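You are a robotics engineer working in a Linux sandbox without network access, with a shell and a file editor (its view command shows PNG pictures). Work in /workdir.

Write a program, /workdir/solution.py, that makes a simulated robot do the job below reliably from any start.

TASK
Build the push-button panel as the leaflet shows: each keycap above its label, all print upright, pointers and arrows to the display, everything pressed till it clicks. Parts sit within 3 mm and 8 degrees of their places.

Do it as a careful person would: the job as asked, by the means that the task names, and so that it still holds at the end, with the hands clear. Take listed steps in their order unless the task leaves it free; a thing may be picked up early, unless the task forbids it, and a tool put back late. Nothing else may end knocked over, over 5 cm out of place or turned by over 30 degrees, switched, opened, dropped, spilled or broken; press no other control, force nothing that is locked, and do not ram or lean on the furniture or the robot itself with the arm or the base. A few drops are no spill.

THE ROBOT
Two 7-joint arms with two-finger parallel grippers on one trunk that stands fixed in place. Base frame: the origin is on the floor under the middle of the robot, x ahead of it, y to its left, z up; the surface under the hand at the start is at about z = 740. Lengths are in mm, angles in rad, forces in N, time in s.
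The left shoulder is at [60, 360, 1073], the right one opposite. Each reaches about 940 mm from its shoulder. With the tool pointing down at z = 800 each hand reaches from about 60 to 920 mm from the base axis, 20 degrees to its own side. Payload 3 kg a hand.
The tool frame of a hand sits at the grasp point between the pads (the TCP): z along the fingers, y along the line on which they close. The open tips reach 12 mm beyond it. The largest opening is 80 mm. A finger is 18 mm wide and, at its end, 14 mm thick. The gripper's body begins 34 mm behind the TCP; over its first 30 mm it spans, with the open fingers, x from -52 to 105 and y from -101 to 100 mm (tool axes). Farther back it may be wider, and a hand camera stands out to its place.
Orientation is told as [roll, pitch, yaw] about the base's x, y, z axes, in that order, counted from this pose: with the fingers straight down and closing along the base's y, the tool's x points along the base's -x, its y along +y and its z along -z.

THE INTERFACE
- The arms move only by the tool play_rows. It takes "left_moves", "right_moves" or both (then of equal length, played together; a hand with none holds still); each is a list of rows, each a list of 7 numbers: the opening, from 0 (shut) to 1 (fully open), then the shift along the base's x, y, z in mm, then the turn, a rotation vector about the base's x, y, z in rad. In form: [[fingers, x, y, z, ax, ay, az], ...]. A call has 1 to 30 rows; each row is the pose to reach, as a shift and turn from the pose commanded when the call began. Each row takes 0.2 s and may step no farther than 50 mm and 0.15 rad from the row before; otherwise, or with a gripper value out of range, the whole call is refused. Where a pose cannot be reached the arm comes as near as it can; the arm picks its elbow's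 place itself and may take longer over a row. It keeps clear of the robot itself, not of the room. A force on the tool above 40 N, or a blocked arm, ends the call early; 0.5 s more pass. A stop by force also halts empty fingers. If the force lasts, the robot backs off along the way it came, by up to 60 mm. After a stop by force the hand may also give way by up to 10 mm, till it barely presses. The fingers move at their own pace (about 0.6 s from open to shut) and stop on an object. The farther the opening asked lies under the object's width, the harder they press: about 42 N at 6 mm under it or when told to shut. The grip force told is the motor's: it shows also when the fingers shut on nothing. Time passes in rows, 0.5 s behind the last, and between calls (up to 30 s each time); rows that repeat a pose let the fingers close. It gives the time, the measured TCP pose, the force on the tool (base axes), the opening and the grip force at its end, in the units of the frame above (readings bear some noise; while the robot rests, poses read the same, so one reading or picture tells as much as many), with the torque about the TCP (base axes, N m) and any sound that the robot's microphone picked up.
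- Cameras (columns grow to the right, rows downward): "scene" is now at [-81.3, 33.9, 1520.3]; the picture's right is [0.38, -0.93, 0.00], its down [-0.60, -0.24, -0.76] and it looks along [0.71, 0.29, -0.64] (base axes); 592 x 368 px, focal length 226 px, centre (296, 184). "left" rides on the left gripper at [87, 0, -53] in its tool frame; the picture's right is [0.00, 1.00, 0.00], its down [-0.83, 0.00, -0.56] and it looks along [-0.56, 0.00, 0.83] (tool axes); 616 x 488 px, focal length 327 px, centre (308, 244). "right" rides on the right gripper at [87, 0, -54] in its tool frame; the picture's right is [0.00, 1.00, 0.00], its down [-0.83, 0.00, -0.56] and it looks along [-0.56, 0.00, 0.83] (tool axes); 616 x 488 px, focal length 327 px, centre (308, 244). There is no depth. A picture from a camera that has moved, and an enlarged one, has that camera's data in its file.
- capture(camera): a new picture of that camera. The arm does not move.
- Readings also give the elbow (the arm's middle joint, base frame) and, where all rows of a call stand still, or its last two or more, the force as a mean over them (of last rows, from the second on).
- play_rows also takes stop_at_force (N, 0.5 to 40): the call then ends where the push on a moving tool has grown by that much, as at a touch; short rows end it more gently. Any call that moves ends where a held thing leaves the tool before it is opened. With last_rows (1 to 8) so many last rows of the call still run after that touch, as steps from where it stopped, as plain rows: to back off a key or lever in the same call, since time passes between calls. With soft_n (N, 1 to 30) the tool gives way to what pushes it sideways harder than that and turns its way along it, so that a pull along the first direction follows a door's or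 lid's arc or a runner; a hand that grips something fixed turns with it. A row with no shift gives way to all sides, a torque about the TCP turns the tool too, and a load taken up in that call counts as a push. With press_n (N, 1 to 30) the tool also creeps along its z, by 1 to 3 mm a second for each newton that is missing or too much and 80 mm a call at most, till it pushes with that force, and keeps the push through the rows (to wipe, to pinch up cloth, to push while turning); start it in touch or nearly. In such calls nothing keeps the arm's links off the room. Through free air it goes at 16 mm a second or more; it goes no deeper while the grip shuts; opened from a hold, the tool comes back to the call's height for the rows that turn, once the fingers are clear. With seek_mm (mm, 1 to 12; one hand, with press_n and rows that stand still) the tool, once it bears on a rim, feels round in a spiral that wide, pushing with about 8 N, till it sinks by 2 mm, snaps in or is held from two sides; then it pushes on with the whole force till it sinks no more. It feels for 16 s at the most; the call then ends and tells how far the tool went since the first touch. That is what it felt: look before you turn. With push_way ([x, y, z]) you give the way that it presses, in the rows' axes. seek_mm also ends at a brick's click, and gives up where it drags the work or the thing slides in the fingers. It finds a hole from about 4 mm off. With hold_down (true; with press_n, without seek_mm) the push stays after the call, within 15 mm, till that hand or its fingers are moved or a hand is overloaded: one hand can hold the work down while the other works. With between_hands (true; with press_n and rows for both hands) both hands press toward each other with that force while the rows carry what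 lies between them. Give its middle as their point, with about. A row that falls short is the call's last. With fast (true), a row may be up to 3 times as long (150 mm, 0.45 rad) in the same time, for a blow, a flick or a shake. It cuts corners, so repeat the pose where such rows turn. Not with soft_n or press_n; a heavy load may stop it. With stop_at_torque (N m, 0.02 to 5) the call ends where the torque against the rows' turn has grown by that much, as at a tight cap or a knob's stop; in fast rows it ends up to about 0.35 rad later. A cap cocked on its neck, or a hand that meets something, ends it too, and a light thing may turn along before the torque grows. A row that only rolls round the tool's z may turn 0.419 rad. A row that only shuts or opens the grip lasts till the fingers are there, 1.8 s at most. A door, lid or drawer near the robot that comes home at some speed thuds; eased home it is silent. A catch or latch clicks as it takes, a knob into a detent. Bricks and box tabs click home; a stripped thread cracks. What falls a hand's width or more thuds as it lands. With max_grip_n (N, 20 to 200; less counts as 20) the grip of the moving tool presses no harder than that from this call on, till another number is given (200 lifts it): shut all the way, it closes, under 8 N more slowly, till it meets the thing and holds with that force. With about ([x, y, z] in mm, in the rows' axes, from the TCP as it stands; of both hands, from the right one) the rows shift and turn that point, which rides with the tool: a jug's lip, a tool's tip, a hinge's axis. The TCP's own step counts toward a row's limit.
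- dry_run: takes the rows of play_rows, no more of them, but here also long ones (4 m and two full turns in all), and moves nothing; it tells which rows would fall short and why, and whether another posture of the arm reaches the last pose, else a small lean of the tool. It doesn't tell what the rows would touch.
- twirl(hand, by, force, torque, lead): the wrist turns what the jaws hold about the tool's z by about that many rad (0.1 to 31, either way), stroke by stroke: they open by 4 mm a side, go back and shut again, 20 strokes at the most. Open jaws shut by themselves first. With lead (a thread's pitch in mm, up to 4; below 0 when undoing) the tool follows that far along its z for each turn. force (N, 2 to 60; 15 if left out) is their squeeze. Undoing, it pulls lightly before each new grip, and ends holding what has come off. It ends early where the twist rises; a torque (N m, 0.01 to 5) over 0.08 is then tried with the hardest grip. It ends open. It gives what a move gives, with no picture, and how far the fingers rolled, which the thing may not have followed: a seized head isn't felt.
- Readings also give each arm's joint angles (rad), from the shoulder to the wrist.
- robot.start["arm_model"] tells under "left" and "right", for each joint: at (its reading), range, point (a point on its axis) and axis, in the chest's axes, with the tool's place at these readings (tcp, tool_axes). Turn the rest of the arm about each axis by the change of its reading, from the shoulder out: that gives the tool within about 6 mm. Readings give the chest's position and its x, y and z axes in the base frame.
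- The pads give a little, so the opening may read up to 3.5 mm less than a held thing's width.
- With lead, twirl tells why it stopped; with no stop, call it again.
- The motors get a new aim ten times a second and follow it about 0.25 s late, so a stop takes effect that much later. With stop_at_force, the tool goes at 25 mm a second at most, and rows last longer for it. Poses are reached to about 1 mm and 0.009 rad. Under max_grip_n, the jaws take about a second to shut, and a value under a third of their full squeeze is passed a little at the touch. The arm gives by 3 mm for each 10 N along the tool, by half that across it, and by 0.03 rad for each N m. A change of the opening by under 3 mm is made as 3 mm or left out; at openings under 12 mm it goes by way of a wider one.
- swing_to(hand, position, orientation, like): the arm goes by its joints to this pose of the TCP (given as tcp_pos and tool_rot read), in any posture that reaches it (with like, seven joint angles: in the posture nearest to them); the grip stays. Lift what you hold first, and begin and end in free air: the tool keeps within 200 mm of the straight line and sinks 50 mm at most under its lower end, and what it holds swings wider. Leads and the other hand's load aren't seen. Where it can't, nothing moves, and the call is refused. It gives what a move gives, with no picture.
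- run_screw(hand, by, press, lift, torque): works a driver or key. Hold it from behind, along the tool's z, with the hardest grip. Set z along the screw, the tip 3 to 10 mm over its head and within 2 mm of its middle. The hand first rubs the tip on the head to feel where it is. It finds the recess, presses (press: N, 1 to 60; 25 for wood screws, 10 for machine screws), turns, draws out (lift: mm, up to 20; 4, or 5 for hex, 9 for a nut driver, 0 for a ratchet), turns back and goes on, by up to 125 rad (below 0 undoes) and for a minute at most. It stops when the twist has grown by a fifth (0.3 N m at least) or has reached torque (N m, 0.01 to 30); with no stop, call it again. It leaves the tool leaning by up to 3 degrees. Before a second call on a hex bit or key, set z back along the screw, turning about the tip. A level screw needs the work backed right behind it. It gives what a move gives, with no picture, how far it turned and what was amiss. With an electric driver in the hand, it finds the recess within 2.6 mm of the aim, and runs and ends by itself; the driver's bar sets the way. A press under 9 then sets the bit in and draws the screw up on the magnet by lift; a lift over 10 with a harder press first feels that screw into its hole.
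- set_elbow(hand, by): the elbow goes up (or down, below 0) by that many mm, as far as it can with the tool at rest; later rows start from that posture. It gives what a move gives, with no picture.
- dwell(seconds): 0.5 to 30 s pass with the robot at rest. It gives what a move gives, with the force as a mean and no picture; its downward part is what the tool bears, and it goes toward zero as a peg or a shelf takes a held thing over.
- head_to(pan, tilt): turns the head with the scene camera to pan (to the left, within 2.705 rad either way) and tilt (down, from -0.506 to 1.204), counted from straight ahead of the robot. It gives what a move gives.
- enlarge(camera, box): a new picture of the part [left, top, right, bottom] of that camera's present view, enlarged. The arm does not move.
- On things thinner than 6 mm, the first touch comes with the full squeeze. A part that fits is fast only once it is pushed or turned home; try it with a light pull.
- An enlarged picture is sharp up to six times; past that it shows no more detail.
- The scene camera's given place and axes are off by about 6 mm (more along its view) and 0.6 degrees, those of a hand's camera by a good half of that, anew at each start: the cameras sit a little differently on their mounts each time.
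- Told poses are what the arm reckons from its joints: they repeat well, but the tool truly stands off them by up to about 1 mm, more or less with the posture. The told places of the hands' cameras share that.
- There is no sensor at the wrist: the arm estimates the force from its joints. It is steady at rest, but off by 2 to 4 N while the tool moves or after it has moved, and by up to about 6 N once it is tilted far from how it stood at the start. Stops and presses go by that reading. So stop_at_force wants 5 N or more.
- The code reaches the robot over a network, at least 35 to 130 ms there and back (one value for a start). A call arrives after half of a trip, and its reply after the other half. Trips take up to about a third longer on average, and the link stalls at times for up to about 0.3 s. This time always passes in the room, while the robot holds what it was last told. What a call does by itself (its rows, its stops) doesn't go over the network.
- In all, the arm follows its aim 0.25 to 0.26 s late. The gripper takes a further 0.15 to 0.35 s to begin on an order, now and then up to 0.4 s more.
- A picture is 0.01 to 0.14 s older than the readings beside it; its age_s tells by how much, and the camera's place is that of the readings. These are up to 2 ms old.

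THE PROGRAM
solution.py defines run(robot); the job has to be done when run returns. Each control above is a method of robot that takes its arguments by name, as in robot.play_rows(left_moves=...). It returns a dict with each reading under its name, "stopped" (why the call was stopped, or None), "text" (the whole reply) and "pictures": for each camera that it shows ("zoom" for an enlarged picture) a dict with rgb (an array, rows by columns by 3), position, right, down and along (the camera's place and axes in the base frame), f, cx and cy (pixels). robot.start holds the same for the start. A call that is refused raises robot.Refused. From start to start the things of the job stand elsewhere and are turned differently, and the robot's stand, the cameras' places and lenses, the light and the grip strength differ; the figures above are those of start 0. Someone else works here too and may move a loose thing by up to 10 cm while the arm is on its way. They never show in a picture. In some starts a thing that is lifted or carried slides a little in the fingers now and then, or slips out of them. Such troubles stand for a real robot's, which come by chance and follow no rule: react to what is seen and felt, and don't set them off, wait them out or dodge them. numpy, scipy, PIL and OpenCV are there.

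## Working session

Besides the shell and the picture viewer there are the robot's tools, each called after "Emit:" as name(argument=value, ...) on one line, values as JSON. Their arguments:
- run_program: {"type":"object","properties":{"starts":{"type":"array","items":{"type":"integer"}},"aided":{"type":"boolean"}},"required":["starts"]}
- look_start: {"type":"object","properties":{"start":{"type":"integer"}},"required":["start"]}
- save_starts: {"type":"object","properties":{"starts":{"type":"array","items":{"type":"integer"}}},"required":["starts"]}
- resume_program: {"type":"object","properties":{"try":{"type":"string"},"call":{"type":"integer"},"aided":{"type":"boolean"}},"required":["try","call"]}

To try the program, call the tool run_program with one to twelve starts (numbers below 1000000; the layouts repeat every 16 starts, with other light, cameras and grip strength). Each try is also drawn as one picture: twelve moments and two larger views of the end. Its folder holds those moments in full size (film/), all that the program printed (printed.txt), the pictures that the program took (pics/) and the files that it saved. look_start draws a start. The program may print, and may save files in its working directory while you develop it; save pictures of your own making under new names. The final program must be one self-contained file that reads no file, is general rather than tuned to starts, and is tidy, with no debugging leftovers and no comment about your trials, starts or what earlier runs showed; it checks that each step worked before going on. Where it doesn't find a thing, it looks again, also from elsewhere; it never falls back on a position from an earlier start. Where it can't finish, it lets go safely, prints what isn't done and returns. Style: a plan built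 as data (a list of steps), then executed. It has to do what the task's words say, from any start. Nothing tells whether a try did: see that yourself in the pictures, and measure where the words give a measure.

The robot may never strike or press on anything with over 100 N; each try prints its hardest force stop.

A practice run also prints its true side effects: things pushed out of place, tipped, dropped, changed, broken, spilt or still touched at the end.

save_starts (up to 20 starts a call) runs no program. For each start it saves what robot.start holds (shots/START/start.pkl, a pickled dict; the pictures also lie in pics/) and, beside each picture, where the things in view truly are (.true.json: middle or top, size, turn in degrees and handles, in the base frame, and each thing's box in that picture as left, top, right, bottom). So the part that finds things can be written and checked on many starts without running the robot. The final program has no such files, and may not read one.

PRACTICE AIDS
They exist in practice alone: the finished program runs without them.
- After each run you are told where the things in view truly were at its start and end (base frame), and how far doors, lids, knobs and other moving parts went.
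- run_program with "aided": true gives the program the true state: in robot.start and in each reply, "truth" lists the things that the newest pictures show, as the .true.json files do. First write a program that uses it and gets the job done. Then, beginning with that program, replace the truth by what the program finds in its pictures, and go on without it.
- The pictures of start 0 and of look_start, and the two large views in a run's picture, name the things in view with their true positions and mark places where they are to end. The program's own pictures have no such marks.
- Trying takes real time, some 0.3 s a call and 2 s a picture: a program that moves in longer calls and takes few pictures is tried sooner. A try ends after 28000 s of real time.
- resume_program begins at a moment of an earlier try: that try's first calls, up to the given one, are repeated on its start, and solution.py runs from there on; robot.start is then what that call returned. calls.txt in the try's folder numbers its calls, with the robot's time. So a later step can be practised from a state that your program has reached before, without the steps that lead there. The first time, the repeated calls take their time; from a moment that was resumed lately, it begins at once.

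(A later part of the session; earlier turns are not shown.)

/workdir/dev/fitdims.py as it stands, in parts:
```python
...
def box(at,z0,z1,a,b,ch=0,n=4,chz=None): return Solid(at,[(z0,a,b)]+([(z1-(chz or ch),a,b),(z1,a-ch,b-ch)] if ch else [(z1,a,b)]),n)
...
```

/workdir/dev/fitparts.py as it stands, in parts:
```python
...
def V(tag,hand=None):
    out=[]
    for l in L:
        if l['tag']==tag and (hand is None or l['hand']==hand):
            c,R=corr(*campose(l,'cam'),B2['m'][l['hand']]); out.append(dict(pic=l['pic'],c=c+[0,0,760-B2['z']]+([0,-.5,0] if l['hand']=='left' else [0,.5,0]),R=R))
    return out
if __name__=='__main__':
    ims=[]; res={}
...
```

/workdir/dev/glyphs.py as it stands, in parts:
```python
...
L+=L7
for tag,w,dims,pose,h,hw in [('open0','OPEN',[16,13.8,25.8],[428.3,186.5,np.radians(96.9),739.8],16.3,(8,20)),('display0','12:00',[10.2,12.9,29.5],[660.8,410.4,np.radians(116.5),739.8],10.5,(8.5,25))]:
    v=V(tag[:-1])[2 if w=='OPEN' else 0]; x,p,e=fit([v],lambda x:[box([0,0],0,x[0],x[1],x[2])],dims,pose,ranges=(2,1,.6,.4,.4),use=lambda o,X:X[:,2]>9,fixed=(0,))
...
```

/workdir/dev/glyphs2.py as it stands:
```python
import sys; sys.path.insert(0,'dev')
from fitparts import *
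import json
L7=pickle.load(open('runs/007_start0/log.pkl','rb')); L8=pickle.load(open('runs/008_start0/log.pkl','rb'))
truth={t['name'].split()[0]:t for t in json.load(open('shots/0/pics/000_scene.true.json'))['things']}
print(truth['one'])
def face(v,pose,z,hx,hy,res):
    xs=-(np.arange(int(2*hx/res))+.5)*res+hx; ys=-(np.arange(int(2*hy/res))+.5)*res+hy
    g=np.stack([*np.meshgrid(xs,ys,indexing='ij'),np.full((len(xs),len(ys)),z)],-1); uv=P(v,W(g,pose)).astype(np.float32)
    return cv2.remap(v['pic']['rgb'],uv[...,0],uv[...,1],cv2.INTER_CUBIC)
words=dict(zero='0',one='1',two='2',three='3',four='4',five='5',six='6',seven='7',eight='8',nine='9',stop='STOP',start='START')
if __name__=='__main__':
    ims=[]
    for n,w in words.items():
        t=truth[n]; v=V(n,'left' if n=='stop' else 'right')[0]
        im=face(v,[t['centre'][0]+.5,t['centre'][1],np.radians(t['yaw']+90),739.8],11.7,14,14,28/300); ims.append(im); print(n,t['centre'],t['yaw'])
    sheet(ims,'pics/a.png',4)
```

View /workdir/pics/a.png

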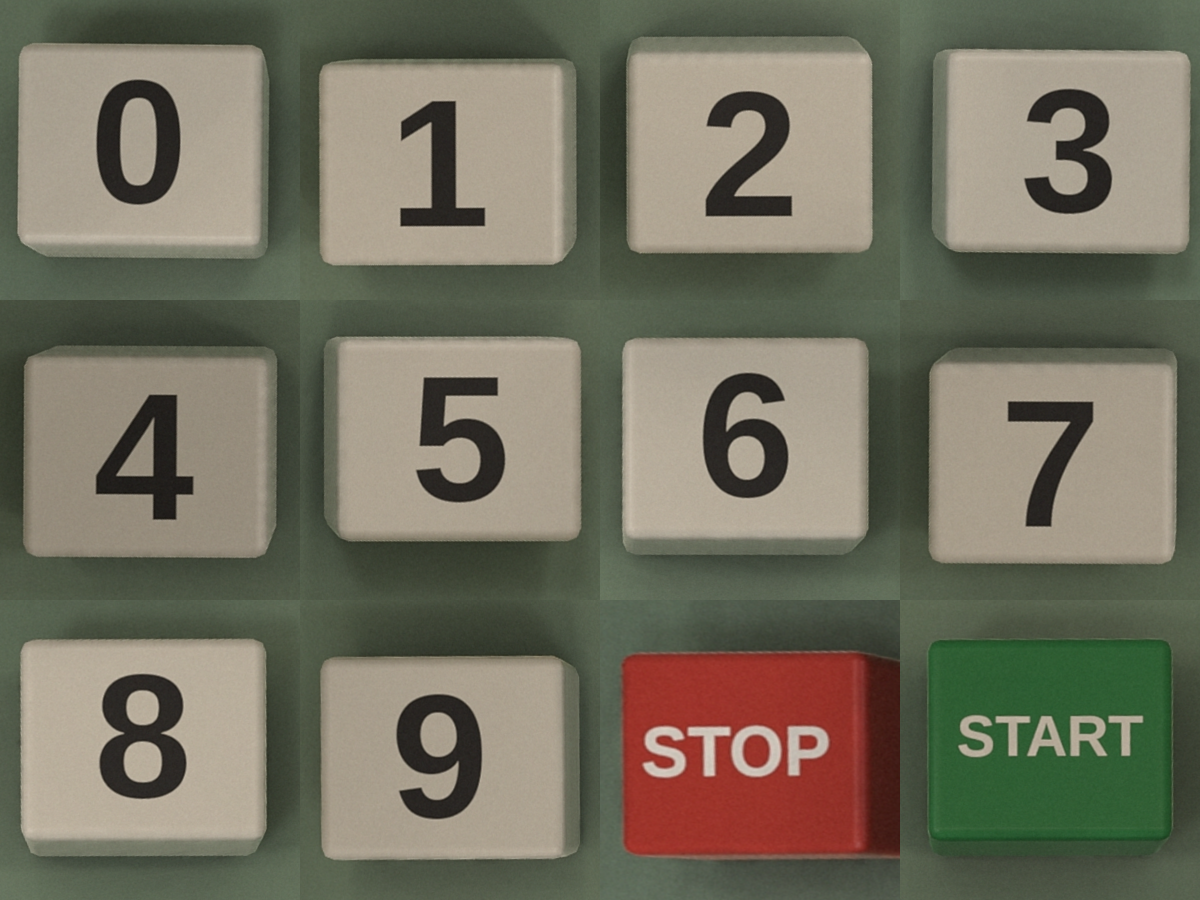

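```bash
cd /workdir; mkdir -p dev/src; cat > dev/src/b_geometry.py <<'EOF'
# ---------------------------------------------------------------- geometry

def unit(v):
    return v / np.maximum(norm(v, axis=-1, keepdims=True), 1e-9)


def wrap(angle):
    return (angle + pi) % (2 * pi) - pi


def frame(position=(0, 0, 0), yaw=0.0, pitch=0.0, roll=0.0):
    """A pose as a 4 x 4 matrix."""
    pose = np.eye(4)
    pose[:3, :3] = Rotation.from_euler("xyz", [roll, pitch, yaw]).as_matrix()
    pose[:3, 3] = position
    return pose


def apply(pose, points):
    return np.asarray(points, float) @ pose[:3, :3].T + pose[:3, 3]


def moved(pose, shift=(0, 0, 0), turn=(0, 0, 0)):
    """The pose shifted and turned about its own origin, both in the outer axes."""
    result = pose.copy()
    result[:3, :3] = Rotation.from_rotvec(np.array(turn, float)).as_matrix() @ pose[:3, :3]
    result[:3, 3] += shift
    return result


def between(start, end):
    """The shift and turn that take one pose to another."""
    return end[:3, 3] - start[:3, 3], Rotation.from_matrix(end[:3, :3] @ start[:3, :3].T).as_rotvec()


def heading(pose):
    return np.arctan2(pose[1, 0], pose[0, 0])


def grid(*axes):
    return np.stack(np.meshgrid(*axes, indexing="ij"), -1)


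EOF
cat > dev/mkglyphs.py <<'EOF'
import sys; sys.path.insert(0,'dev')
from glyphs2 import *
import base64, textwrap
try: DY=pickle.load(open('dev/glyph_yaw.pkl','rb'))
except Exception: DY={}
def loops(im,res,ch,eps):
    g=cv2.GaussianBlur(im[...,ch].astype(np.float32),(0,0),.05/res)
    bgm=cv2.medianBlur(g.astype(np.uint8),5); bg=np.median(np.r_[g[0],g[-1],g[:,0],g[:,-1]]); lo,hi=np.percentile(g,[3,97]); fg=lo if bg-lo>hi-bg else hi
    m=(g-bg)/(fg-bg)>.5; far=cv2.dilate(m.astype(np.uint8),np.ones((int(.7/res),)*2))==0
    yy,xx=np.mgrid[:g.shape[0],:g.shape[1]]/100; A=np.stack([xx*0+1,xx,yy,xx*xx,xx*yy,yy*yy],-1); B=A@np.linalg.lstsq(A[far],g[far],rcond=None)[0]
    q=g/B; fq=np.median(q[cv2.erode(m.astype(np.uint8),np.ones((int(.3/res),)*2))>0]); m=((q-1)/(fq-1)>.5).astype(np.uint8)
    cs=[c for c in cv2.findContours(m,cv2.RETR_LIST,cv2.CHAIN_APPROX_NONE)[0] if cv2.contourArea(c)*res*res>.4 and c.min()>0]
    from scipy.ndimage import gaussian_filter1d
    out=[]
    for c in cs:
        s=gaussian_filter1d(c[:,0].astype(np.float32),2,axis=0,mode='wrap'); out.append(cv2.approxPolyDP(s[:,None],eps/res,True)[:,0]*res)
    return out
G={}; res=.0125
for n,w in words.items():
    t=truth[n]; v=V(n,'left' if n=='stop' else 'right')[0]
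    pose=[t['centre'][0]+.5,t['centre'][1],np.radians(t['yaw']+90+DY.get(w,0)),739.8]
    off={'stop':(-.1,1.3)}.get(n,(0,0)); pose[:2]=W(np.array([[*off,0]]),pose)[0,:2]
    G[w]=loops(face(v,pose,12,7.5,6.5 if len(w)==1 else 9.8,res),res,0 if w=='START' else 1,.035 if len(w)==1 else .04)
L+=L7
for tag,w,pose,h,hw in [('open0','OPEN',[428.3,186.5,96.9,739.8],16.5,(8,20)),('display0','12:00',[660.8,410.4,116.5,739.8],11,(8.5,24.5))]:
    v=V(tag[:-1])[2 if w=='OPEN' else 0]; pose[2]=np.radians(pose[2]+DY.get(w,0)); G[w]=loops(face(v,pose,h,*hw,.025),.025,1,.08)
for n in ('TIME','POWER'):
    c=X[names.index(n)]; G[n]=loops(face(V1[-1],[c[0],c[1],np.radians(DY.get(n,0)),760],0,5.1,{4:14,5:21}[len(n)],.025),.025,1,.07)
src='GLYPHS = {\n'; img=np.zeros((600,1500),np.uint8); x0=y0=5; U={}
for w,ls in G.items():
    P_=np.concatenate(ls); lo,hi=P_.min(0),P_.max(0); print(w,(hi-lo)[::-1].round(2),len(P_),len(ls))
    U[w]=[l-(lo+hi)/2 for l in ls]
    s=' '.join(base64.b64encode(np.round((l-lo)/(hi-lo)*255).astype(np.uint8).tobytes()).decode() for l in ls)
    k=len(w)+8; parts=[s[i:i+116-k-2] for i in range(0,len(s),116-k-2)]
    src+='    "%s": '%w+('\n'+' '*k).join('"%s"'%p for p in parts)+',\n'
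    if x0+(hi-lo)[0]*15>1490: x0=5; y0+=200
    cv2.polylines(img,[np.int32(((l-lo)*15+[x0,y0])*8) for l in ls],True,255,1,cv2.LINE_AA,3); x0+=(hi-lo)[0]*15+15
src+='}\n'; open('dev/glyph_table.txt','w').write(src); print(len(src))
o=np.zeros((600,1500,3),np.uint8)
for k,(a,b) in enumerate([('6','9'),('0','0'),('8','8')]):
    cv2.polylines(o,[np.int32((l*45+[250+500*k,300])*8) for l in U[a]],True,(0,255,0),1,cv2.LINE_AA,3)
    cv2.polylines(o,[np.int32((-l*45+[250+500*k,300])*8) for l in U[b]],True,(255,0,255),1,cv2.LINE_AA,3)
cv2.imwrite('pics/a.png',np.vstack([np.dstack([img]*3),o]))
EOF
python dev/mkglyphs.py; python - <<'EOF'
import json,glob
S={}
for f in glob.glob('/workdir/shots/*/pics/*.true.json'):
    for t in json.load(open(f))['things']: S.setdefault(t['name'],set()).add(tuple(t['size']))
for k,v in S.items(): print(k,v)
EOF
```

```text
{'name': 'one keycap', 'centre': [732.0, -92.0, 746.0], 'size': [23.0, 19.0, 12.0], 'yaw': 145.0, 'tilt': 0, 'foot_top_z': [740.0, 752.0]}
0 [11.6   7.76] 62 2
1 [11.62  7.85] 24 1
2 [11.6   7.98] 51 1
3 [11.59  8.1 ] 91 1
4 [11.59  9.03] 33 2
5 [11.6   8.22] 63 1
6 [11.62  7.91] 87 2
7 [11.61  7.91] 28 1
8 [11.57  8.07] 103 3
9 [11.57  7.92] 89 2
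STOP [ 4.82 17.28] 134 6
START [ 3.89 17.16] 127 7
OPEN [ 8.15 31.85] 114 6
12:00 [12.45 43.07] 167 8
TIME [ 7.2  24.49] 80 4
POWER [ 7.29 37.59] 160 8
4537
time dial ring {(46.0, 46.0, 8.0)}
power dial ring {(46.0, 46.0, 8.0)}
button spring {(13.0, 13.0, 12.0)}
seven keycap {(23.0, 19.0, 12.0)}
start keycap {(23.0, 19.0, 12.0)}
two keycap {(23.0, 19.0, 12.0)}
four keycap {(23.0, 19.0, 12.0)}
nine keycap {(23.0, 19.0, 12.0)}
zero keycap {(23.0, 19.0, 12.0)}
stop keycap {(23.0, 19.0, 12.0)}
one keycap {(23.0, 19.0, 12.0)}
six keycap {(23.0, 19.0, 12.0)}
three keycap {(23.0, 19.0, 12.0)}
eight keycap {(23.0, 19.0, 12.0)}
five keycap {(23.0, 19.0, 12.0)}
pointer knob {(30.0, 30.0, 18.0)}
```

View /workdir/pics/a.png

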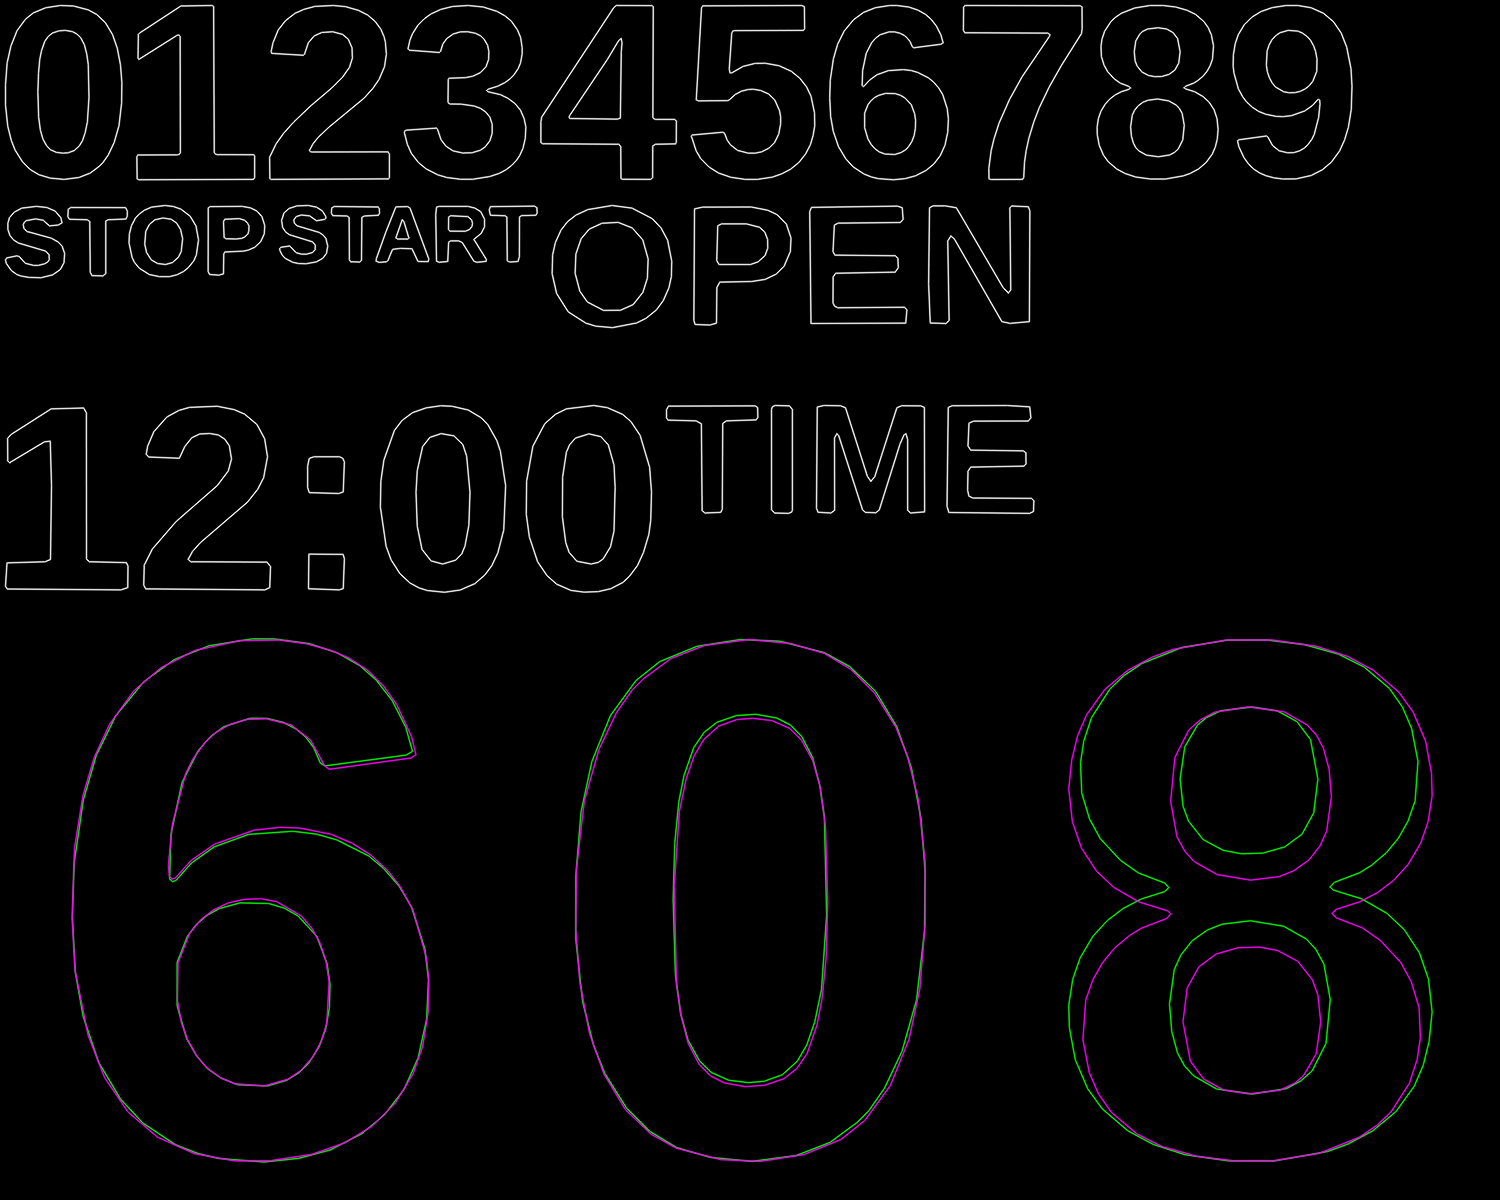

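```bash
cd /workdir; cat > dev/src/a_head.py <<'EOF'
"""Builds the push-button panel as its leaflet shows.

Lengths are in mm, angles in rad, forces in N. The frame of the panel and of each part has x toward the top of
its print, y to the left and z up; a part's origin is the middle of its underside.
"""
import base64
import itertools
from dataclasses import dataclass, field

import cv2
import numpy as np
from numpy import pi
from numpy.linalg import inv, norm
from scipy.optimize import least_squares
from scipy.spatial.transform import Rotation

EOF
cat > dev/src/c_shapes.py <<'EOF'
# ---------------------------------------------------------------- what things look like

# Outlines of the printed words: loops of (column, row) bytes that fill a 255 x 255 box.
#GLYPHS#

UP = np.array([0.0, 0.0, 1.0])


def word(text, height, width, at=(0, 0)):
    """The loops of a printed word."""
    loops = [np.frombuffer(base64.b64decode(loop), np.uint8).reshape(-1, 2) for loop in GLYPHS[text].split()]
    return [(0.5 - loop[:, ::-1] / 255) * (height, width) + at for loop in loops]


def oblong(half_x, half_y, corner=0.0, at=(0, 0)):
    """A counter-clockwise loop round a rectangle with rounded corners; at the most that is a circle."""
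    steps = np.linspace(0, pi / 2, 2 + int(corner)) if corner else np.zeros(1)
    arcs = [np.array(sign) * (half_x - corner, half_y - corner)
            + corner * np.c_[np.cos(steps + k * pi / 2), np.sin(steps + k * pi / 2)]
            for k, sign in enumerate([(1, 1), (-1, 1), (-1, -1), (1, -1)])]
    return np.concatenate(arcs) + at


def trace(loop, z, step):
    """Evenly spaced points on a loop at height z, and the loop's directions there."""
    sides = np.roll(loop, -1, 0) - loop
    ends = np.cumsum(norm(sides, axis=1))
    count = max(4, int(ends[-1] / step))
    along = (np.arange(count) + 0.5) * ends[-1] / count
    k = np.searchsorted(ends, along)
    ways = unit(sides[k])
    points = loop[k] + sides[k] - ways * (ends[k] - along)[:, None]
    return np.c_[points, np.full(count, z)], np.c_[ways, np.zeros(count)]


def edge_rows(points, ways, outward, radius, spread=0.707):
    """Edges as rounded ridges: axis point, direction, outward direction, radius, cosine of half the open arc."""
    ones = np.ones((len(points), 1))
    return np.c_[points, ways * ones, outward * ones, radius * ones, spread * ones]


def rims(loop, height, radius, step, sign=1):
    """The upper and lower edge of a body with that ground plan, or with sign -1 of a hole."""
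    rows = []
    for z, way in ((height - radius, UP), (radius, -UP)):
        points, ways = trace(loop, z, step)
        outward = sign * np.cross(ways, UP)
        rows.append(edge_rows(points - radius * outward, ways, unit(outward + way), radius))
    return np.concatenate(rows)


def block(half_x, half_y, height, corner, radius):
    """The edges of a block with rounded corners and rims, or of a disc."""
    step = (half_x + half_y) / 22
    rows = [rims(oblong(half_x, half_y, corner), height, radius, step)]
    z = np.arange(radius + step / 2, height - radius, step)
    for sign in itertools.product((1, -1), repeat=2):
        axis = np.c_[np.outer(z * 0 + 1, np.array(sign) * (half_x - corner, half_y - corner)), z]
        rows.append(edge_rows(axis, UP, unit(np.array([*sign, 0.0])), corner))
    return np.concatenate(rows)


def coil(radius, wire, height, turns):
    """The edges of a wire spring."""
    angle = np.linspace(0, 2 * pi * turns, 120)
    points = np.c_[radius * np.cos(angle), radius * np.sin(angle), np.linspace(wire, height - wire, len(angle))]
    return edge_rows(points, unit(np.gradient(points, axis=0)), UP, wire, -2)


class Shape:
    """A thing's edges and print. size is (x, y, z); corner rounds its ground plan; it repeats folds times a turn."""

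    def __init__(self, size, corner, edges, folds=2, hole=None, ink=(), dark=False, face=None):
        self.size, self.corner, self.edges, self.folds = np.array(size, float), corner, edges, folds
        self.hole, self.ink, self.dark = hole, ink, dark
        self.radius = norm(self.size[:2] / 2 - corner) + corner
        self.middle = np.array([0, 0, size[2] / 2])
        if hole:
            self.edges = np.r_[edges, rims(oblong(*hole), size[2], 0, self.radius / 16, -1)]
        self.marks = self.mark_ways = np.zeros((0, 3))
        if ink:
            step = sum(cv2.arcLength(np.float32(loop), True) for loop in ink) / (900 if size[2] == 0 else 160)
            self.marks, self.mark_ways = map(np.concatenate, zip(*[trace(loop, size[2], step) for loop in ink]))
        if face:
            self.face, self.shade = self.paint(oblong(*face))

    def paint(self, area):
        """Points that cover an area of the top, and how light the print makes each."""
        cell = np.sqrt(cv2.contourArea(np.float32(area)) / 2500) / 4
        half = int(np.abs(area).max() / cell) + 4
        layers = np.zeros((3, 2 * half + 1, 2 * half + 1), np.uint8)
        for layer, loops in zip(layers, (self.ink, [area], [oblong(*np.add(self.hole or (0, 0), 1e-3))])):
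            cv2.fillPoly(layer, [np.int32((loop[:, ::-1] / cell + half) * 16) for loop in loops], 1, shift=4)
        rows, columns = np.nonzero((layers[1] > layers[2])[::4, ::4])
        shade = cv2.GaussianBlur(np.float32(layers[0]), (0, 0), 1.5)[rows * 4, columns * 4]
        points = np.c_[(rows * 4 - half) * cell, (columns * 4 - half) * cell, np.full(len(rows), self.size[2])]
        return points, unit(shade - shade.mean()) * (-1 if self.dark else 1)

    def outline(self, eye, printed=True):
        """Points and directions of the edges seen from eye, and how exactly each of them marks the shape."""
        axis, ways, outward, radius, spread = np.split(self.edges, [3, 6, 9, 10], axis=1)
        side = unit(np.cross(ways, eye - axis))
        across = (side * outward).sum(1, keepdims=True)
        rim = (np.abs(across) > spread)[:, 0]
        ridge = ((np.cross(side, ways) * outward).sum(1) > 0.8) & (spread[:, 0] > 0) & (radius[:, 0] < 1.6)
        wire = spread[:, 0] < 0
        near = np.sign(across) * side * radius
        points = np.r_[(axis + near)[rim], (axis - near)[wire], (axis + outward * radius)[ridge]]
        ways = np.r_[ways[rim], ways[wire], ways[ridge]]
        trust = np.r_[np.ones(rim.sum() + wire.sum()), 1 / (1 + 4 * radius[ridge, 0])]
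        if self.hole:
            inside = (np.abs(points[:, :2]) < np.add(self.hole, 0.1)).all(1) & (points[:, 2] < 0.1)
            at_top = points + (eye - points) * self.size[2] / eye[2]
            keep = ~inside | (np.abs(at_top[:, :2]) < self.hole).all(1)
            points, ways, trust = points[keep], ways[keep], trust[keep]
        if printed and unit(eye - 2 * self.middle)[2] > 0.15:
            return np.r_[points, self.marks], np.r_[ways, self.mark_ways], np.r_[trust, np.ones(len(self.marks))]
        return points, ways, trust


def ring_marks():
    """The ticks and the arrow of a dial ring."""
    tick = oblong(TICK[0], TICK[1], at=(TICK[2], 0))
    turned = [tick @ frame(yaw=k * TICK[3])[:2, :2].T for k in range(-5, 6) if k]
    return turned + [np.array([(ARROW[0], 0), (ARROW[1], -ARROW[2]), (ARROW[1], ARROW[2])])]


TICK = (2.0, 0.55, 19.5, np.radians(27))
ARROW = (14.5, 22.0, 3.0)
CAP_PRINTS = {"0": (11.6, 7.76), "1": (11.62, 7.85), "2": (11.6, 7.98), "3": (11.59, 8.1), "4": (11.59, 9.03),
              "5": (11.6, 8.22), "6": (11.62, 7.91), "7": (11.61, 7.91), "8": (11.57, 8.07), "9": (11.57, 7.92),
              "STOP": (4.82, 17.28), "START": (3.89, 17.16)}
CAP_EDGES = block(9.5, 11.5, 12, 1.2, 1.2)
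SHAPES = {text: Shape((19, 23, 12), 1.2, CAP_EDGES, ink=word(text, *size), dark=text.isdigit(), face=(7.5, 9.5))
          for text, size in CAP_PRINTS.items()}
SHAPES.update({
    "display": Shape((26, 60, 11), 0.6, block(13, 30, 11, 0.6, 0.6), ink=word("12:00", 12.45, 43.07), face=(9, 25)),
    "bezel": Shape((40, 74, 13.5), 3, block(20, 37, 13.5, 3, 0), hole=(13.5, 30.5)),
    "ring": Shape((46, 46, 7.5), 23, block(23, 23, 7.5, 23, 0), 4, (6.9, 6.9), ring_marks(), face=(22, 22, 22)),
    "knob": Shape((30, 30, 18), 15, block(15, 15, 18, 15, 1.5), 60, ink=[oblong(6, 1.35, at=(8, 0))],
                  face=(13.5, 13.5, 13.5)),
    "spring": Shape((13, 13, 12), 6.5, coil(5.9, 0.55, 12, 4), 1),
    "OPEN": Shape((28, 52, 16.5), 1.2, block(14, 26, 16.5, 1.2, 1.2), ink=word("OPEN", 8.15, 31.85), dark=True,
                  face=(8, 20)),
})


EOF
cat > dev/src/d_vision.py <<'EOF'
# ---------------------------------------------------------------- finding shapes in pictures

class View:
    """A picture and the pose of its camera, whose axes are the picture's right, down and along."""

    def __init__(self, picture, pose):
        self.pose, self.eye, self.f = pose, pose[:3, 3], picture["f"]
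        self.centre = np.array([picture["cx"], picture["cy"]]) - 0.5
        self.rgb = cv2.GaussianBlur(np.float32(picture["rgb"]), (0, 0), 0.7)
        self.hidden = lambda points: np.zeros(points.shape[:-1], bool)

    def local(self, points):
        return (points - self.eye) @ self.pose[:3, :3]

    def pixels(self, points):
        local = self.local(points)
        return local[..., :2] / np.maximum(local[..., 2:], 1e-3) * self.f + self.centre

    def scale(self, point):
        """Pixels per mm at a point."""
        return self.f / max(self.local(point)[2], 1.0)

    def shows(self, points, border=2):
        pixels = self.pixels(points)
        inside = ((pixels > border) & (pixels < np.array(self.rgb.shape[1::-1]) - 1 - border)).all(-1)
        return inside & ~self.hidden(points)

    def colours(self, pixels, blur=0.0):
        image = cv2.GaussianBlur(self.rgb, (0, 0), blur) if blur > 0.5 else self.rgb
        return cv2.remap(image, np.float32(pixels), None, cv2.INTER_LINEAR, borderMode=cv2.BORDER_REPLICATE)

    def onto(self, points, z):
        """Where the rays through points meet the level z."""
        return self.eye + (points - self.eye) * ((z - self.eye[2]) / (points[..., 2:] - self.eye[2]))


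def edge_field(image, seen=True):
    """Edge directions as complex numbers of doubled angle: of length 1 on a clear edge, 0 on a plain surface."""
    gradient = (cv2.Sobel(image, cv2.CV_32F, 0, 1) + 1j * cv2.Sobel(image, cv2.CV_32F, 1, 0)) / 8
    tensor = (gradient ** 2).sum(2)
    strength = np.abs(tensor)
    floor = 4 * np.median(strength) + 4
    ridge = np.sqrt(cv2.dilate(np.float32(strength), np.ones((3, 3))) * strength)
    tensor = tensor / (ridge + floor) * seen
    return cv2.GaussianBlur(np.float32(np.dstack([tensor.real, tensor.imag])), (0, 0), 0.6) @ np.complex64([1, 1j])


def search(view, shape, poses, reach, cell=None, printed=False, count=1):
    """Slides each pose level by up to reach; gives the (score, pose) that lay the most edges on the picture's."""
    centre = apply(poses[0], shape.middle)
    cell = cell or max(shape.radius / 22, 0.8 / view.scale(centre))
    span = int(reach / cell) + 1
    models = []
    for pose in poses:
        points, ways, _ = shape.outline(apply(inv(pose), view.eye), printed)
        points, ahead = (view.onto(apply(pose, p), centre[2]) - centre for p in (points, points + 0.1 * ways))
        ways = unit(ahead - points)
        models.append((np.rint(points[:, :2] / cell).astype(int), np.complex64(-(ways[:, 0] - 1j * ways[:, 1]) ** 2)))
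    half = max(np.abs(cells).max() for cells, _ in models) + span + 1
    steps = np.arange(-half, half + 1) * cell
    plane = centre + grid(steps, steps, [0])[:, :, 0]
    edges = edge_field(view.colours(view.pixels(plane), 0.4 * cell * view.scale(centre)), view.shows(plane))
    windows = np.lib.stride_tricks.sliding_window_view(edges, (2 * span + 1, 2 * span + 1))
    found = []
    for pose, (cells, normals) in zip(poses, models):
        scores = np.einsum("k,kij->ij", normals, windows[tuple((cells + half - span).T)]).real / len(cells)
        best = np.array(np.unravel_index(scores.argmax(), scores.shape))
        found.append((scores.max(), moved(pose, [*(best - span) * cell, 0])))
    return sorted(found, key=lambda item: -item[0])[:count]


def match_edges(view, points, ways, reach):
    """For each edge point: its normal in the picture, the pixels along it to the nearest clear edge, and if any."""
    pixels = view.pixels(points)
    along = unit(view.pixels(points + 0.1 * ways) - pixels)
    normals = along[:, ::-1] * (1, -1)
    scale = view.scale(points.mean(0))
    limit, gap = max(reach * scale, 1.5), max(0.75, 0.09 * scale)
    offsets = np.arange(-int(2 * limit / gap) - 3, int(2 * limit / gap) + 4) * gap / 2
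    line = pixels[:, None] + normals[:, None] * offsets[:, None]
    profile = sum(view.colours(line + k * gap * along[:, None]) for k in (-1.5, 0, 1.5)) / 3
    slope = norm(profile[:, 4:] - profile[:, :-4], axis=2)
    before, here, after, offsets = slope[:, :-2], slope[:, 1:-1], slope[:, 2:], offsets[3:-3]
    peaks = np.where((here >= before) & (here > after), here, 0)
    best = (np.sqrt(peaks) * np.exp(-0.5 * (offsets / limit) ** 2)).argmax(1)
    before, here, after, peak = (a[np.arange(len(best)), best] for a in (before, here, after, peaks))
    exact = offsets[best] + gap / 4 * (after - before) / np.maximum(2 * here - before - after, 1e-6)
    return normals, exact, peak > 4.5


LEVEL = (9, 9, 1e-3, 1e-5, 1e-5, 1)
FREE = (9, 9, 9, 1, 1, 1)


def refine(views, shape, pose, slack=LEVEL, axes=np.eye(3), reaches=(1.5, 0.8, 0.4, 0.3)):
    """Fits a pose to the edges in the views. slack tells how far it may shift along and turn about the axes.

    Gives the pose and the share of its edges that the pictures bear out.
    """
    start, share = pose, 0.0
    basis = np.kron(np.eye(2), axes) * slack
    for reach in reaches:
        rows, gaps, weights, total = [], [], [], 0.0
        for view in views:
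            points, ways, trust = shape.outline(apply(inv(pose), view.eye))
            points, ways = apply(pose, points), ways @ pose[:3, :3].T
            seen = view.shows(points)
            total += trust[seen].sum()
            if seen.sum() < 8:
                continue
            points, ways, trust = points[seen], ways[seen], trust[seen]
            normals, offsets, clear = match_edges(view, points, ways, reach)
            local = view.local(points)
            pull = np.c_[normals, -(normals * local[:, :2]).sum(1) / local[:, 2]] @ view.pose[:3, :3].T
            rows.append(np.c_[pull, np.cross(points - pose[:3, 3], pull)])
            gaps.append(offsets * local[:, 2] / view.f)
            weights.append(trust * clear)
        if not rows:
            return pose, 0.0
        rows, gaps, weights = np.concatenate(rows) @ basis, np.concatenate(gaps), np.concatenate(weights)
        grain = max(0.1, 0.3 / views[0].scale(pose[:3, 3]))
        so_far, step = np.linalg.solve(basis, np.concatenate(between(start, pose))), np.zeros(6)
        for width in np.geomspace(reach, max(grain, reach / 4), 5):
            firm = weights / (1 + ((gaps - rows @ step) / width) ** 2) ** 2 / 0.5 ** 2
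            step = np.linalg.solve(rows.T * firm @ rows + np.eye(6), rows.T * firm @ gaps - so_far)
        pose = moved(pose, *np.split(basis @ step, 2))
        share = weights[np.abs(gaps - rows @ step) < 2.5 * grain].sum() / total
    return pose, share


def print_match(view, shape, poses):
    """How well the picture shows the shape's print in each pose, from -1 to 1."""
    points = np.array([apply(pose, shape.face) for pose in poses])
    light = view.colours(view.pixels(points)).sum(2)
    return unit(light - light.mean(1, keepdims=True)) @ shape.shade


EOF
cat > dev/build.py <<'EOF'
import glob,sys
def source(extra=''):
    s=''.join(open(f).read() for f in sorted(glob.glob('/workdir/dev/src/*.py')))
    return s.replace('#GLYPHS#\n',open('/workdir/dev/glyph_table.txt').read()).rstrip()+'\n'+extra
if __name__=='__main__':
    open('/workdir/solution.py','w').write(source(''.join('\n\n'+open(f).read() for f in sys.argv[1:])))
EOF
cat > dev/lib.py <<'EOF'
import sys,pickle,json,glob,time
sys.path.insert(0,'/workdir/dev')
import build
open('/tmp/_sol.py','w').write(build.source())
exec(compile(build.source(),'/tmp/_sol.py','exec'))
np.set_printoptions(precision=2,suppress=True,linewidth=200)
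def sheet(ims,name='/workdir/pics/a.png',n=6):
    ims=list(ims)
    while len(ims)%n: ims.append(ims[0]*0)
    cv2.imwrite(name,np.vstack([np.hstack(ims[i:i+n]) for i in range(0,len(ims),n)])[:,:,::-1])
def draw(view,shape,pose,size=240,text='',zoom=1.25):
    X,_,_=shape.outline(apply(inv(pose),view.eye)); X=apply(pose,X); uv=view.pixels(X); c=(uv.max(0)+uv.min(0))/2; h=np.abs(uv-c).max()*zoom; k=size/2/h
    im=cv2.warpAffine(view.rgb,np.array([[k,0,size/2-k*c[0]],[0,k,size/2-k*c[1]]]),(size,size),flags=cv2.INTER_CUBIC); im=np.uint8(np.clip(np.clip(im/255,0,1)**.75*255,0,255))
    for p in ((uv-c)*k+size/2)[view.shows(X)]: cv2.circle(im,tuple(int(a*8) for a in p),6,(255,0,255),-1,cv2.LINE_AA,3)
    im=np.ascontiguousarray(im[::-1,::-1]); cv2.putText(im,text,(3,13),0,.45,(255,255,0),1); return im
def flat(view,pose,z,hx,hy,res):
    P=apply(pose,grid(np.arange(hx,-hx,-res)-res/2,np.arange(hy,-hy,-res)-res/2,[z])[:,:,0]); return np.uint8(np.clip(view.colours(view.pixels(P)),0,255))
EOF
cat > dev/t1.py <<'EOF'
import sys; sys.path.insert(0,'dev')
import fitparts as F
from lib import *
F.L+=pickle.load(open('runs/007_start0/log.pkl','rb'))+pickle.load(open('runs/008_start0/log.pkl','rb'))
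def VV(tag,hand=None):
    out=[]
    for v in F.V(tag,hand):
        T=np.eye(4); T[:3,:3]=v['R']; T[:3,3]=v['c']; out.append(View(v['pic'],T))
    return out
T=dict(zero=('0',469,-38),one=('1',732,-92),two=('2',548,-185),three=('3',456,45),four=('4',772,-140),five=('5',627,-154),six=('6',511,7),seven=('7',675,-131),eight=('8',553,-70),nine=('9',581,-252),stop=('STOP',788,132),start=('START',709,-204),
 ring=('ring',509,228),ring2=('ring',404,365),knob=('knob',672,319),display=('display',660,410),bezel=('bezel',757,328),spring=('spring',795,181),open0=('OPEN',428,186))
if __name__=='__main__':
  ims=[]; P={}
  for tag,(k,x,y) in T.items():
    v=VV(tag)[2 if tag=='open0' else 0]; s=SHAPES[k]; t=time.time()
    (sc,p),=search(v,s,[frame((x+3,y-2,739.8),a) for a in np.arange(0,2*pi/s.folds,.09)],10)
    m=0
    if s.ink:
        ps=[p@frame(yaw=i*2*pi/s.folds) for i in range(s.folds)]; m=print_match(v,s,ps); p=ps[m.argmax()]; m=m.max()
    t1=time.time()-t
    p,sh=refine([v],s,p); P[tag]=p
    print(tag,round(sc,2),round(m,2),p[:3,3],np.degrees(heading(p)).round(1),round(sh,2),print_match(v,s,[p]) if s.ink else '',round(t1,2),round(time.time()-t-t1,2)); ims.append(draw(v,s,p,300))
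  sheet([ims[i] for i in (1,10,11,12,14,15,16,17,18,13)],n=5); pickle.dump(P,open('dev/t1.pkl','wb'))
EOF
python dev/t1.py
```

```text
zero 0.6 0.92 [470.66 -37.7  739.8 ] -44.5 1.0 [0.99] 0.02 0.01
one 0.68 0.82 [733.75 -91.33 739.8 ] -125.0 0.99 [1.] 0.02 0.01
two 0.65 0.89 [ 548.73 -185.19  739.8 ] 156.1 1.0 [0.99] 0.02 0.01
three 0.7 0.85 [456.56  44.45 739.8 ] 96.8 1.0 [0.99] 0.02 0.01
four 0.6 0.92 [ 773.28 -140.01  739.8 ] -145.2 1.0 [0.99] 0.02 0.01
five 0.6 0.95 [ 628.19 -152.86  739.8 ] 103.0 1.0 [0.99] 0.02 0.01
six 0.61 0.99 [512.69   7.62 739.8 ] 9.3 0.99 [0.99] 0.02 0.01
seven 0.58 0.92 [ 676.7  -130.62  739.8 ] -166.1 1.0 [1.] 0.02 0.01
eight 0.67 0.97 [554.77 -69.54 739.8 ] -7.7 0.99 [0.99] 0.02 0.01
nine 0.67 0.88 [ 582.45 -251.38  739.8 ] -91.9 0.99 [0.99] 0.02 0.01
stop 0.69 0.63 [789.58 132.29 739.8 ] -84.0 0.91 [0.99] 0.02 0.01
start 0.68 0.92 [ 710.72 -204.02  739.8 ] 1.9 0.93 [0.99] 0.02 0.01
ring 0.63 0.87 [510.07 227.11 739.8 ] -64.3 0.82 [0.89] 0.01 0.01
ring2 0.67 0.69 [405.07 365.   739.8 ] -37.1 0.84 [0.83] 0.01 0.01
knob 0.63 0.96 [672.19 318.98 739.8 ] 84.8 0.9 [0.99] 0.02 0.01
display 0.71 0.58 [661.02 410.7  739.8 ] 116.6 0.84 [0.99] 0.01 0.01
bezel 0.57 0 [757.76 328.47 739.8 ] 84.2 0.69  0.02 0.01
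spring 0.43 0 [796.05 181.07 739.8 ] 129.2 0.78  0.17 0.01Traceback (most recent call last):
  File "/workdir/dev/t1.py", line 15, in <module>
    v=VV(tag)[2 if tag=='open0' else 0]; s=SHAPES[k]; t=time.time()
      ~~~~~~~^^^^^^^^^^^^^^^^^^^^^^^^^^
IndexError: list index out of range
```

View /workdir/pics/a.png

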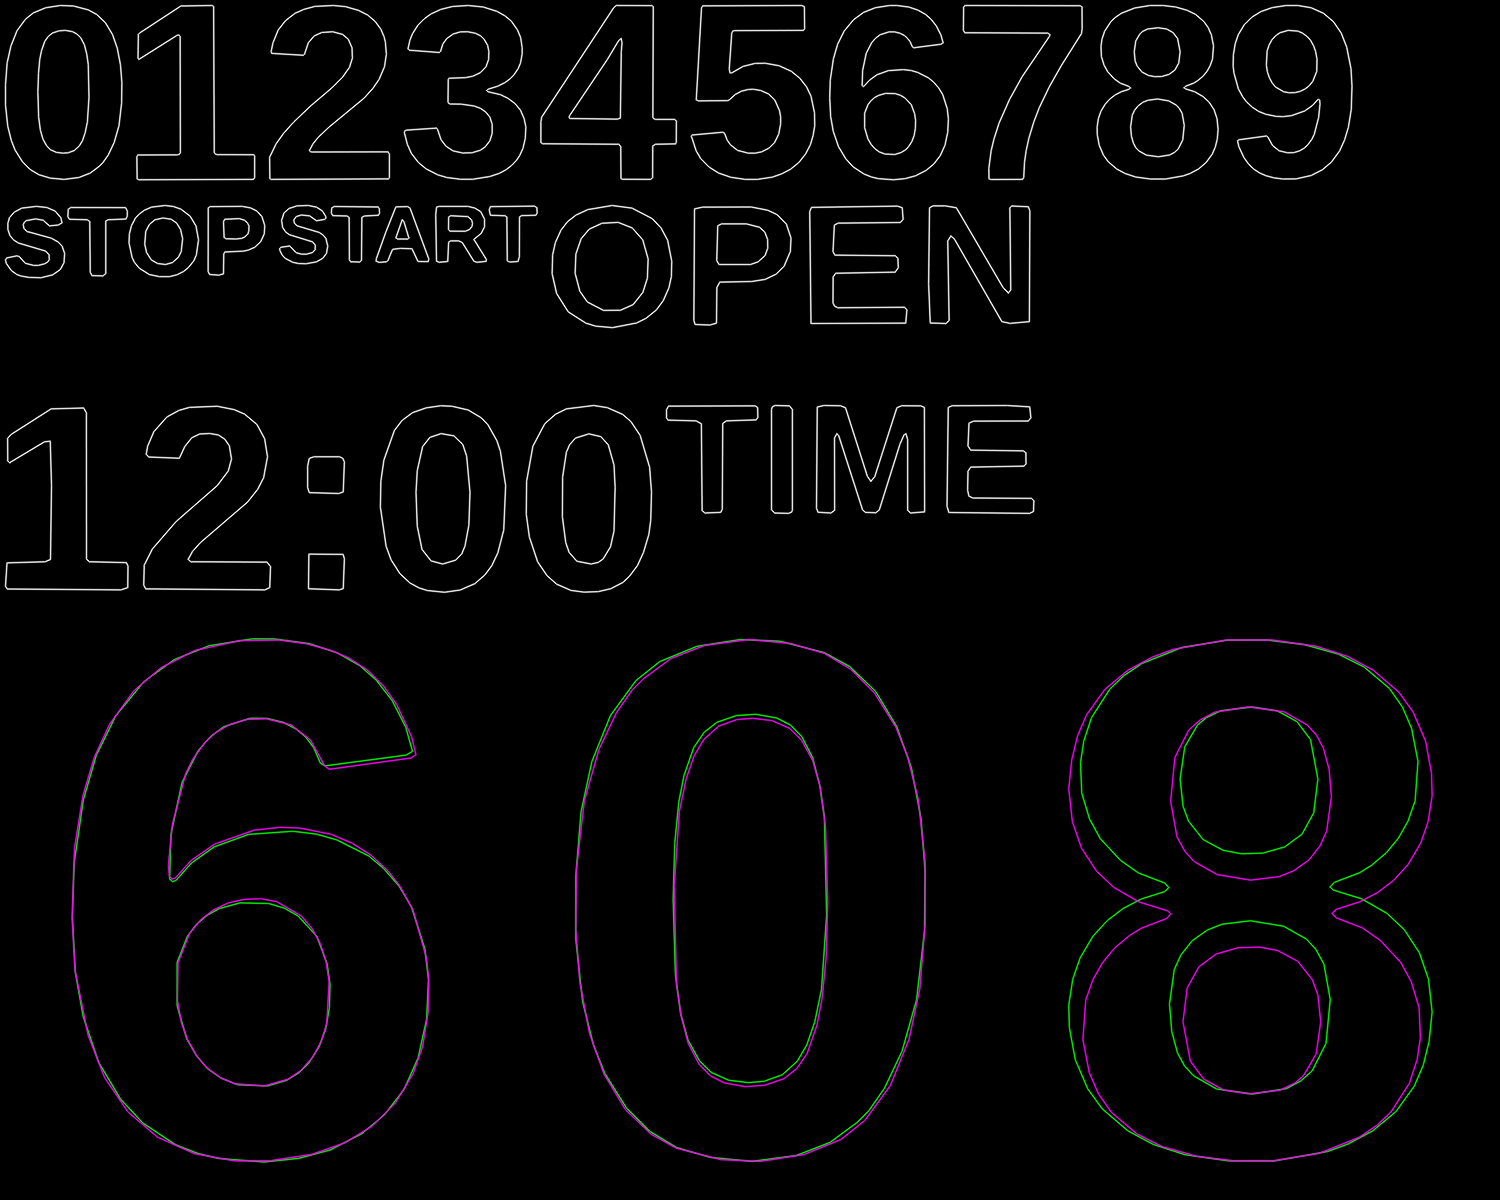

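```bash
cd /workdir; sed -i "s/\[2 if tag=='open0' else 0\]/[0]/" dev/t1.py; python dev/t1.py | tail -1; cat > dev/dims.py <<'EOF'
from t1 import *
from scipy.optimize import minimize
P=pickle.load(open('dev/t1.pkl','rb'))
def cost(shape,groups,slack=LEVEL):
    c=0;n=0
    for g in groups:
        v=g[0]; g[1]=refine([v],shape,g[1],slack,reaches=(.5,))[0]; p=g[1]
        X,Wy,t=shape.outline(apply(inv(p),v.eye)); X=apply(p,X); Wy=Wy@p[:3,:3].T; s=v.shows(X); _,o,cl=match_edges(v,X[s],Wy[s],.6)
        d=o/v.scale(p[:3,3]); c+=(t[s]*np.where(cl,d*d/(d*d+.2**2),.8)).sum()/t[s].sum(); n+=1
    return c/n
def dimfit(name,build,x0,views,pose,steps=None):
    x=np.array(x0,float); s=build(x); groups=[[v,refine([v],s,p)[0]] for v,p in zip(views,pose)]; c0=cost(s,groups)
    steps=np.ones(len(x)) if steps is None else np.array(steps)
    for h in (.3,.2,.1,.1,.05):
        for i in range(len(x)):
            ds=np.array([-2,-1,0,1,2])*h*steps[i]; cs=[cost(build(x+np.eye(len(x))[i]*d),groups) for d in ds]; a=np.polyfit(ds,cs,2)
            x[i]+=np.clip(-a[1]/2/a[0],ds[0],ds[-1]) if a[0]>0 else ds[np.argmin(cs)]
    s=build(x); print(name,x,round(c0,3),round(cost(s,groups),3),flush=True)
    return [draw(v,s,p,300) for v,p in groups[:3]]
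def many(*tags): 
    vs=[(v,P[t]) for t in tags for v in VV(t)]; return [v for v,_ in vs],[p for _,p in vs]
if __name__=='__main__':
    ims=[]
    def cap(t,x): return Shape((2*x[0],2*x[1],x[2]),1,block(x[0],x[1],x[2],abs(x[3]),abs(x[4])),ink=word(t,*np.array(CAP_PRINTS[t])*x[7],at=x[5:7]))
    for tag,t in [('three','3'),('nine','9'),('six','6')]:
        r=dimfit(tag,lambda x:cap(t,x),[9.5,11.5,12,1.2,1.2,0,0,1],*many(tag),steps=[1,1,1,1,1,.5,.5,.05])
    ims+=r
    ims+=dimfit('display',lambda x:Shape((2*x[0],2*x[1],x[2]),1,block(x[0],x[1],x[2],abs(x[3]),abs(x[4])),ink=word('12:00',x[7],x[8],at=x[5:7])),[13,30,11,.6,.6,0,0,12.45,43.07],VV('display')+VV('display0'),[P['display']]*9)
    ims+=dimfit('bezel',lambda x:Shape((2*x[0],2*x[1],x[2]),1,block(x[0],x[1],x[2],abs(x[3]),0),hole=(x[4],x[5])),[20,37,13.5,3,13.5,30.5],VV('bezel')+VV('bezel0'),[P['bezel']]*9)
    ims+=dimfit('knob',lambda x:Shape((30,30,x[1]),15,block(x[0],x[0],x[1],x[0],abs(x[2])),ink=[oblong(x[3],x[4],at=(x[5],0))]),[15,18,1.5,6,1.35,8],VV('knob')+VV('knob0'),[P['knob']]*9)
    ims+=dimfit('open',lambda x:Shape((2*x[0],2*x[1],x[2]),1,block(x[0],x[1],x[2],abs(x[3]),abs(x[4])),ink=word('OPEN',x[7],x[8],at=x[5:7])),[14,26,16.5,1.2,1.2,0,0,8.15,31.85],VV('open0')+VV('open1'),[P['open0']]*9)
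    v=VV('ring')[0]; ims.append(cv2.resize(flat(v,P['ring'],7.5,25,25,.1),(300,300)))
    sheet(ims,n=5); cv2.imwrite('pics/b.png',np.hstack([flat(v,P['ring'],7.5,25,25,.1),cv2.resize(draw(VV('spring0')[0],SHAPES['spring'],P['spring'],500),(500,500)),draw(VV('spring')[0],SHAPES['spring'],P['spring'],500)])[:,:,::-1])
EOF
time python dev/dims.py
```

```text
open0 0.64 0.55 [429.14 186.04 739.8 ] 97.0 0.92 [0.91] 0.02 0.01
three [ 9.52 11.48 12.62  1.27  1.68  0.08  0.19  1.  ] 0.105 0.022
nine [ 9.53 11.5  12.74  1.32  1.77  0.07  0.09  1.  ] 0.15 0.013
six [ 9.52 11.53 12.69  1.29  1.79  0.1   0.08  1.  ] 0.148 0.025
display [12.91 29.86 11.32  0.6   0.84  0.07 -0.12 12.47 43.02] 0.16 0.088
bezel [19.99 37.04 12.87  3.98 13.58 30.6 ] 0.336 0.163
knob [14.96 19.13  1.97  5.8   1.35  7.75] 0.217 0.088
open [13.93 25.42 17.17  0.65  0.93  0.06  0.55  8.26 31.78] 0.26 0.145
real	0m14.771s
user	0m14.816s
sys	0m0.152s
```

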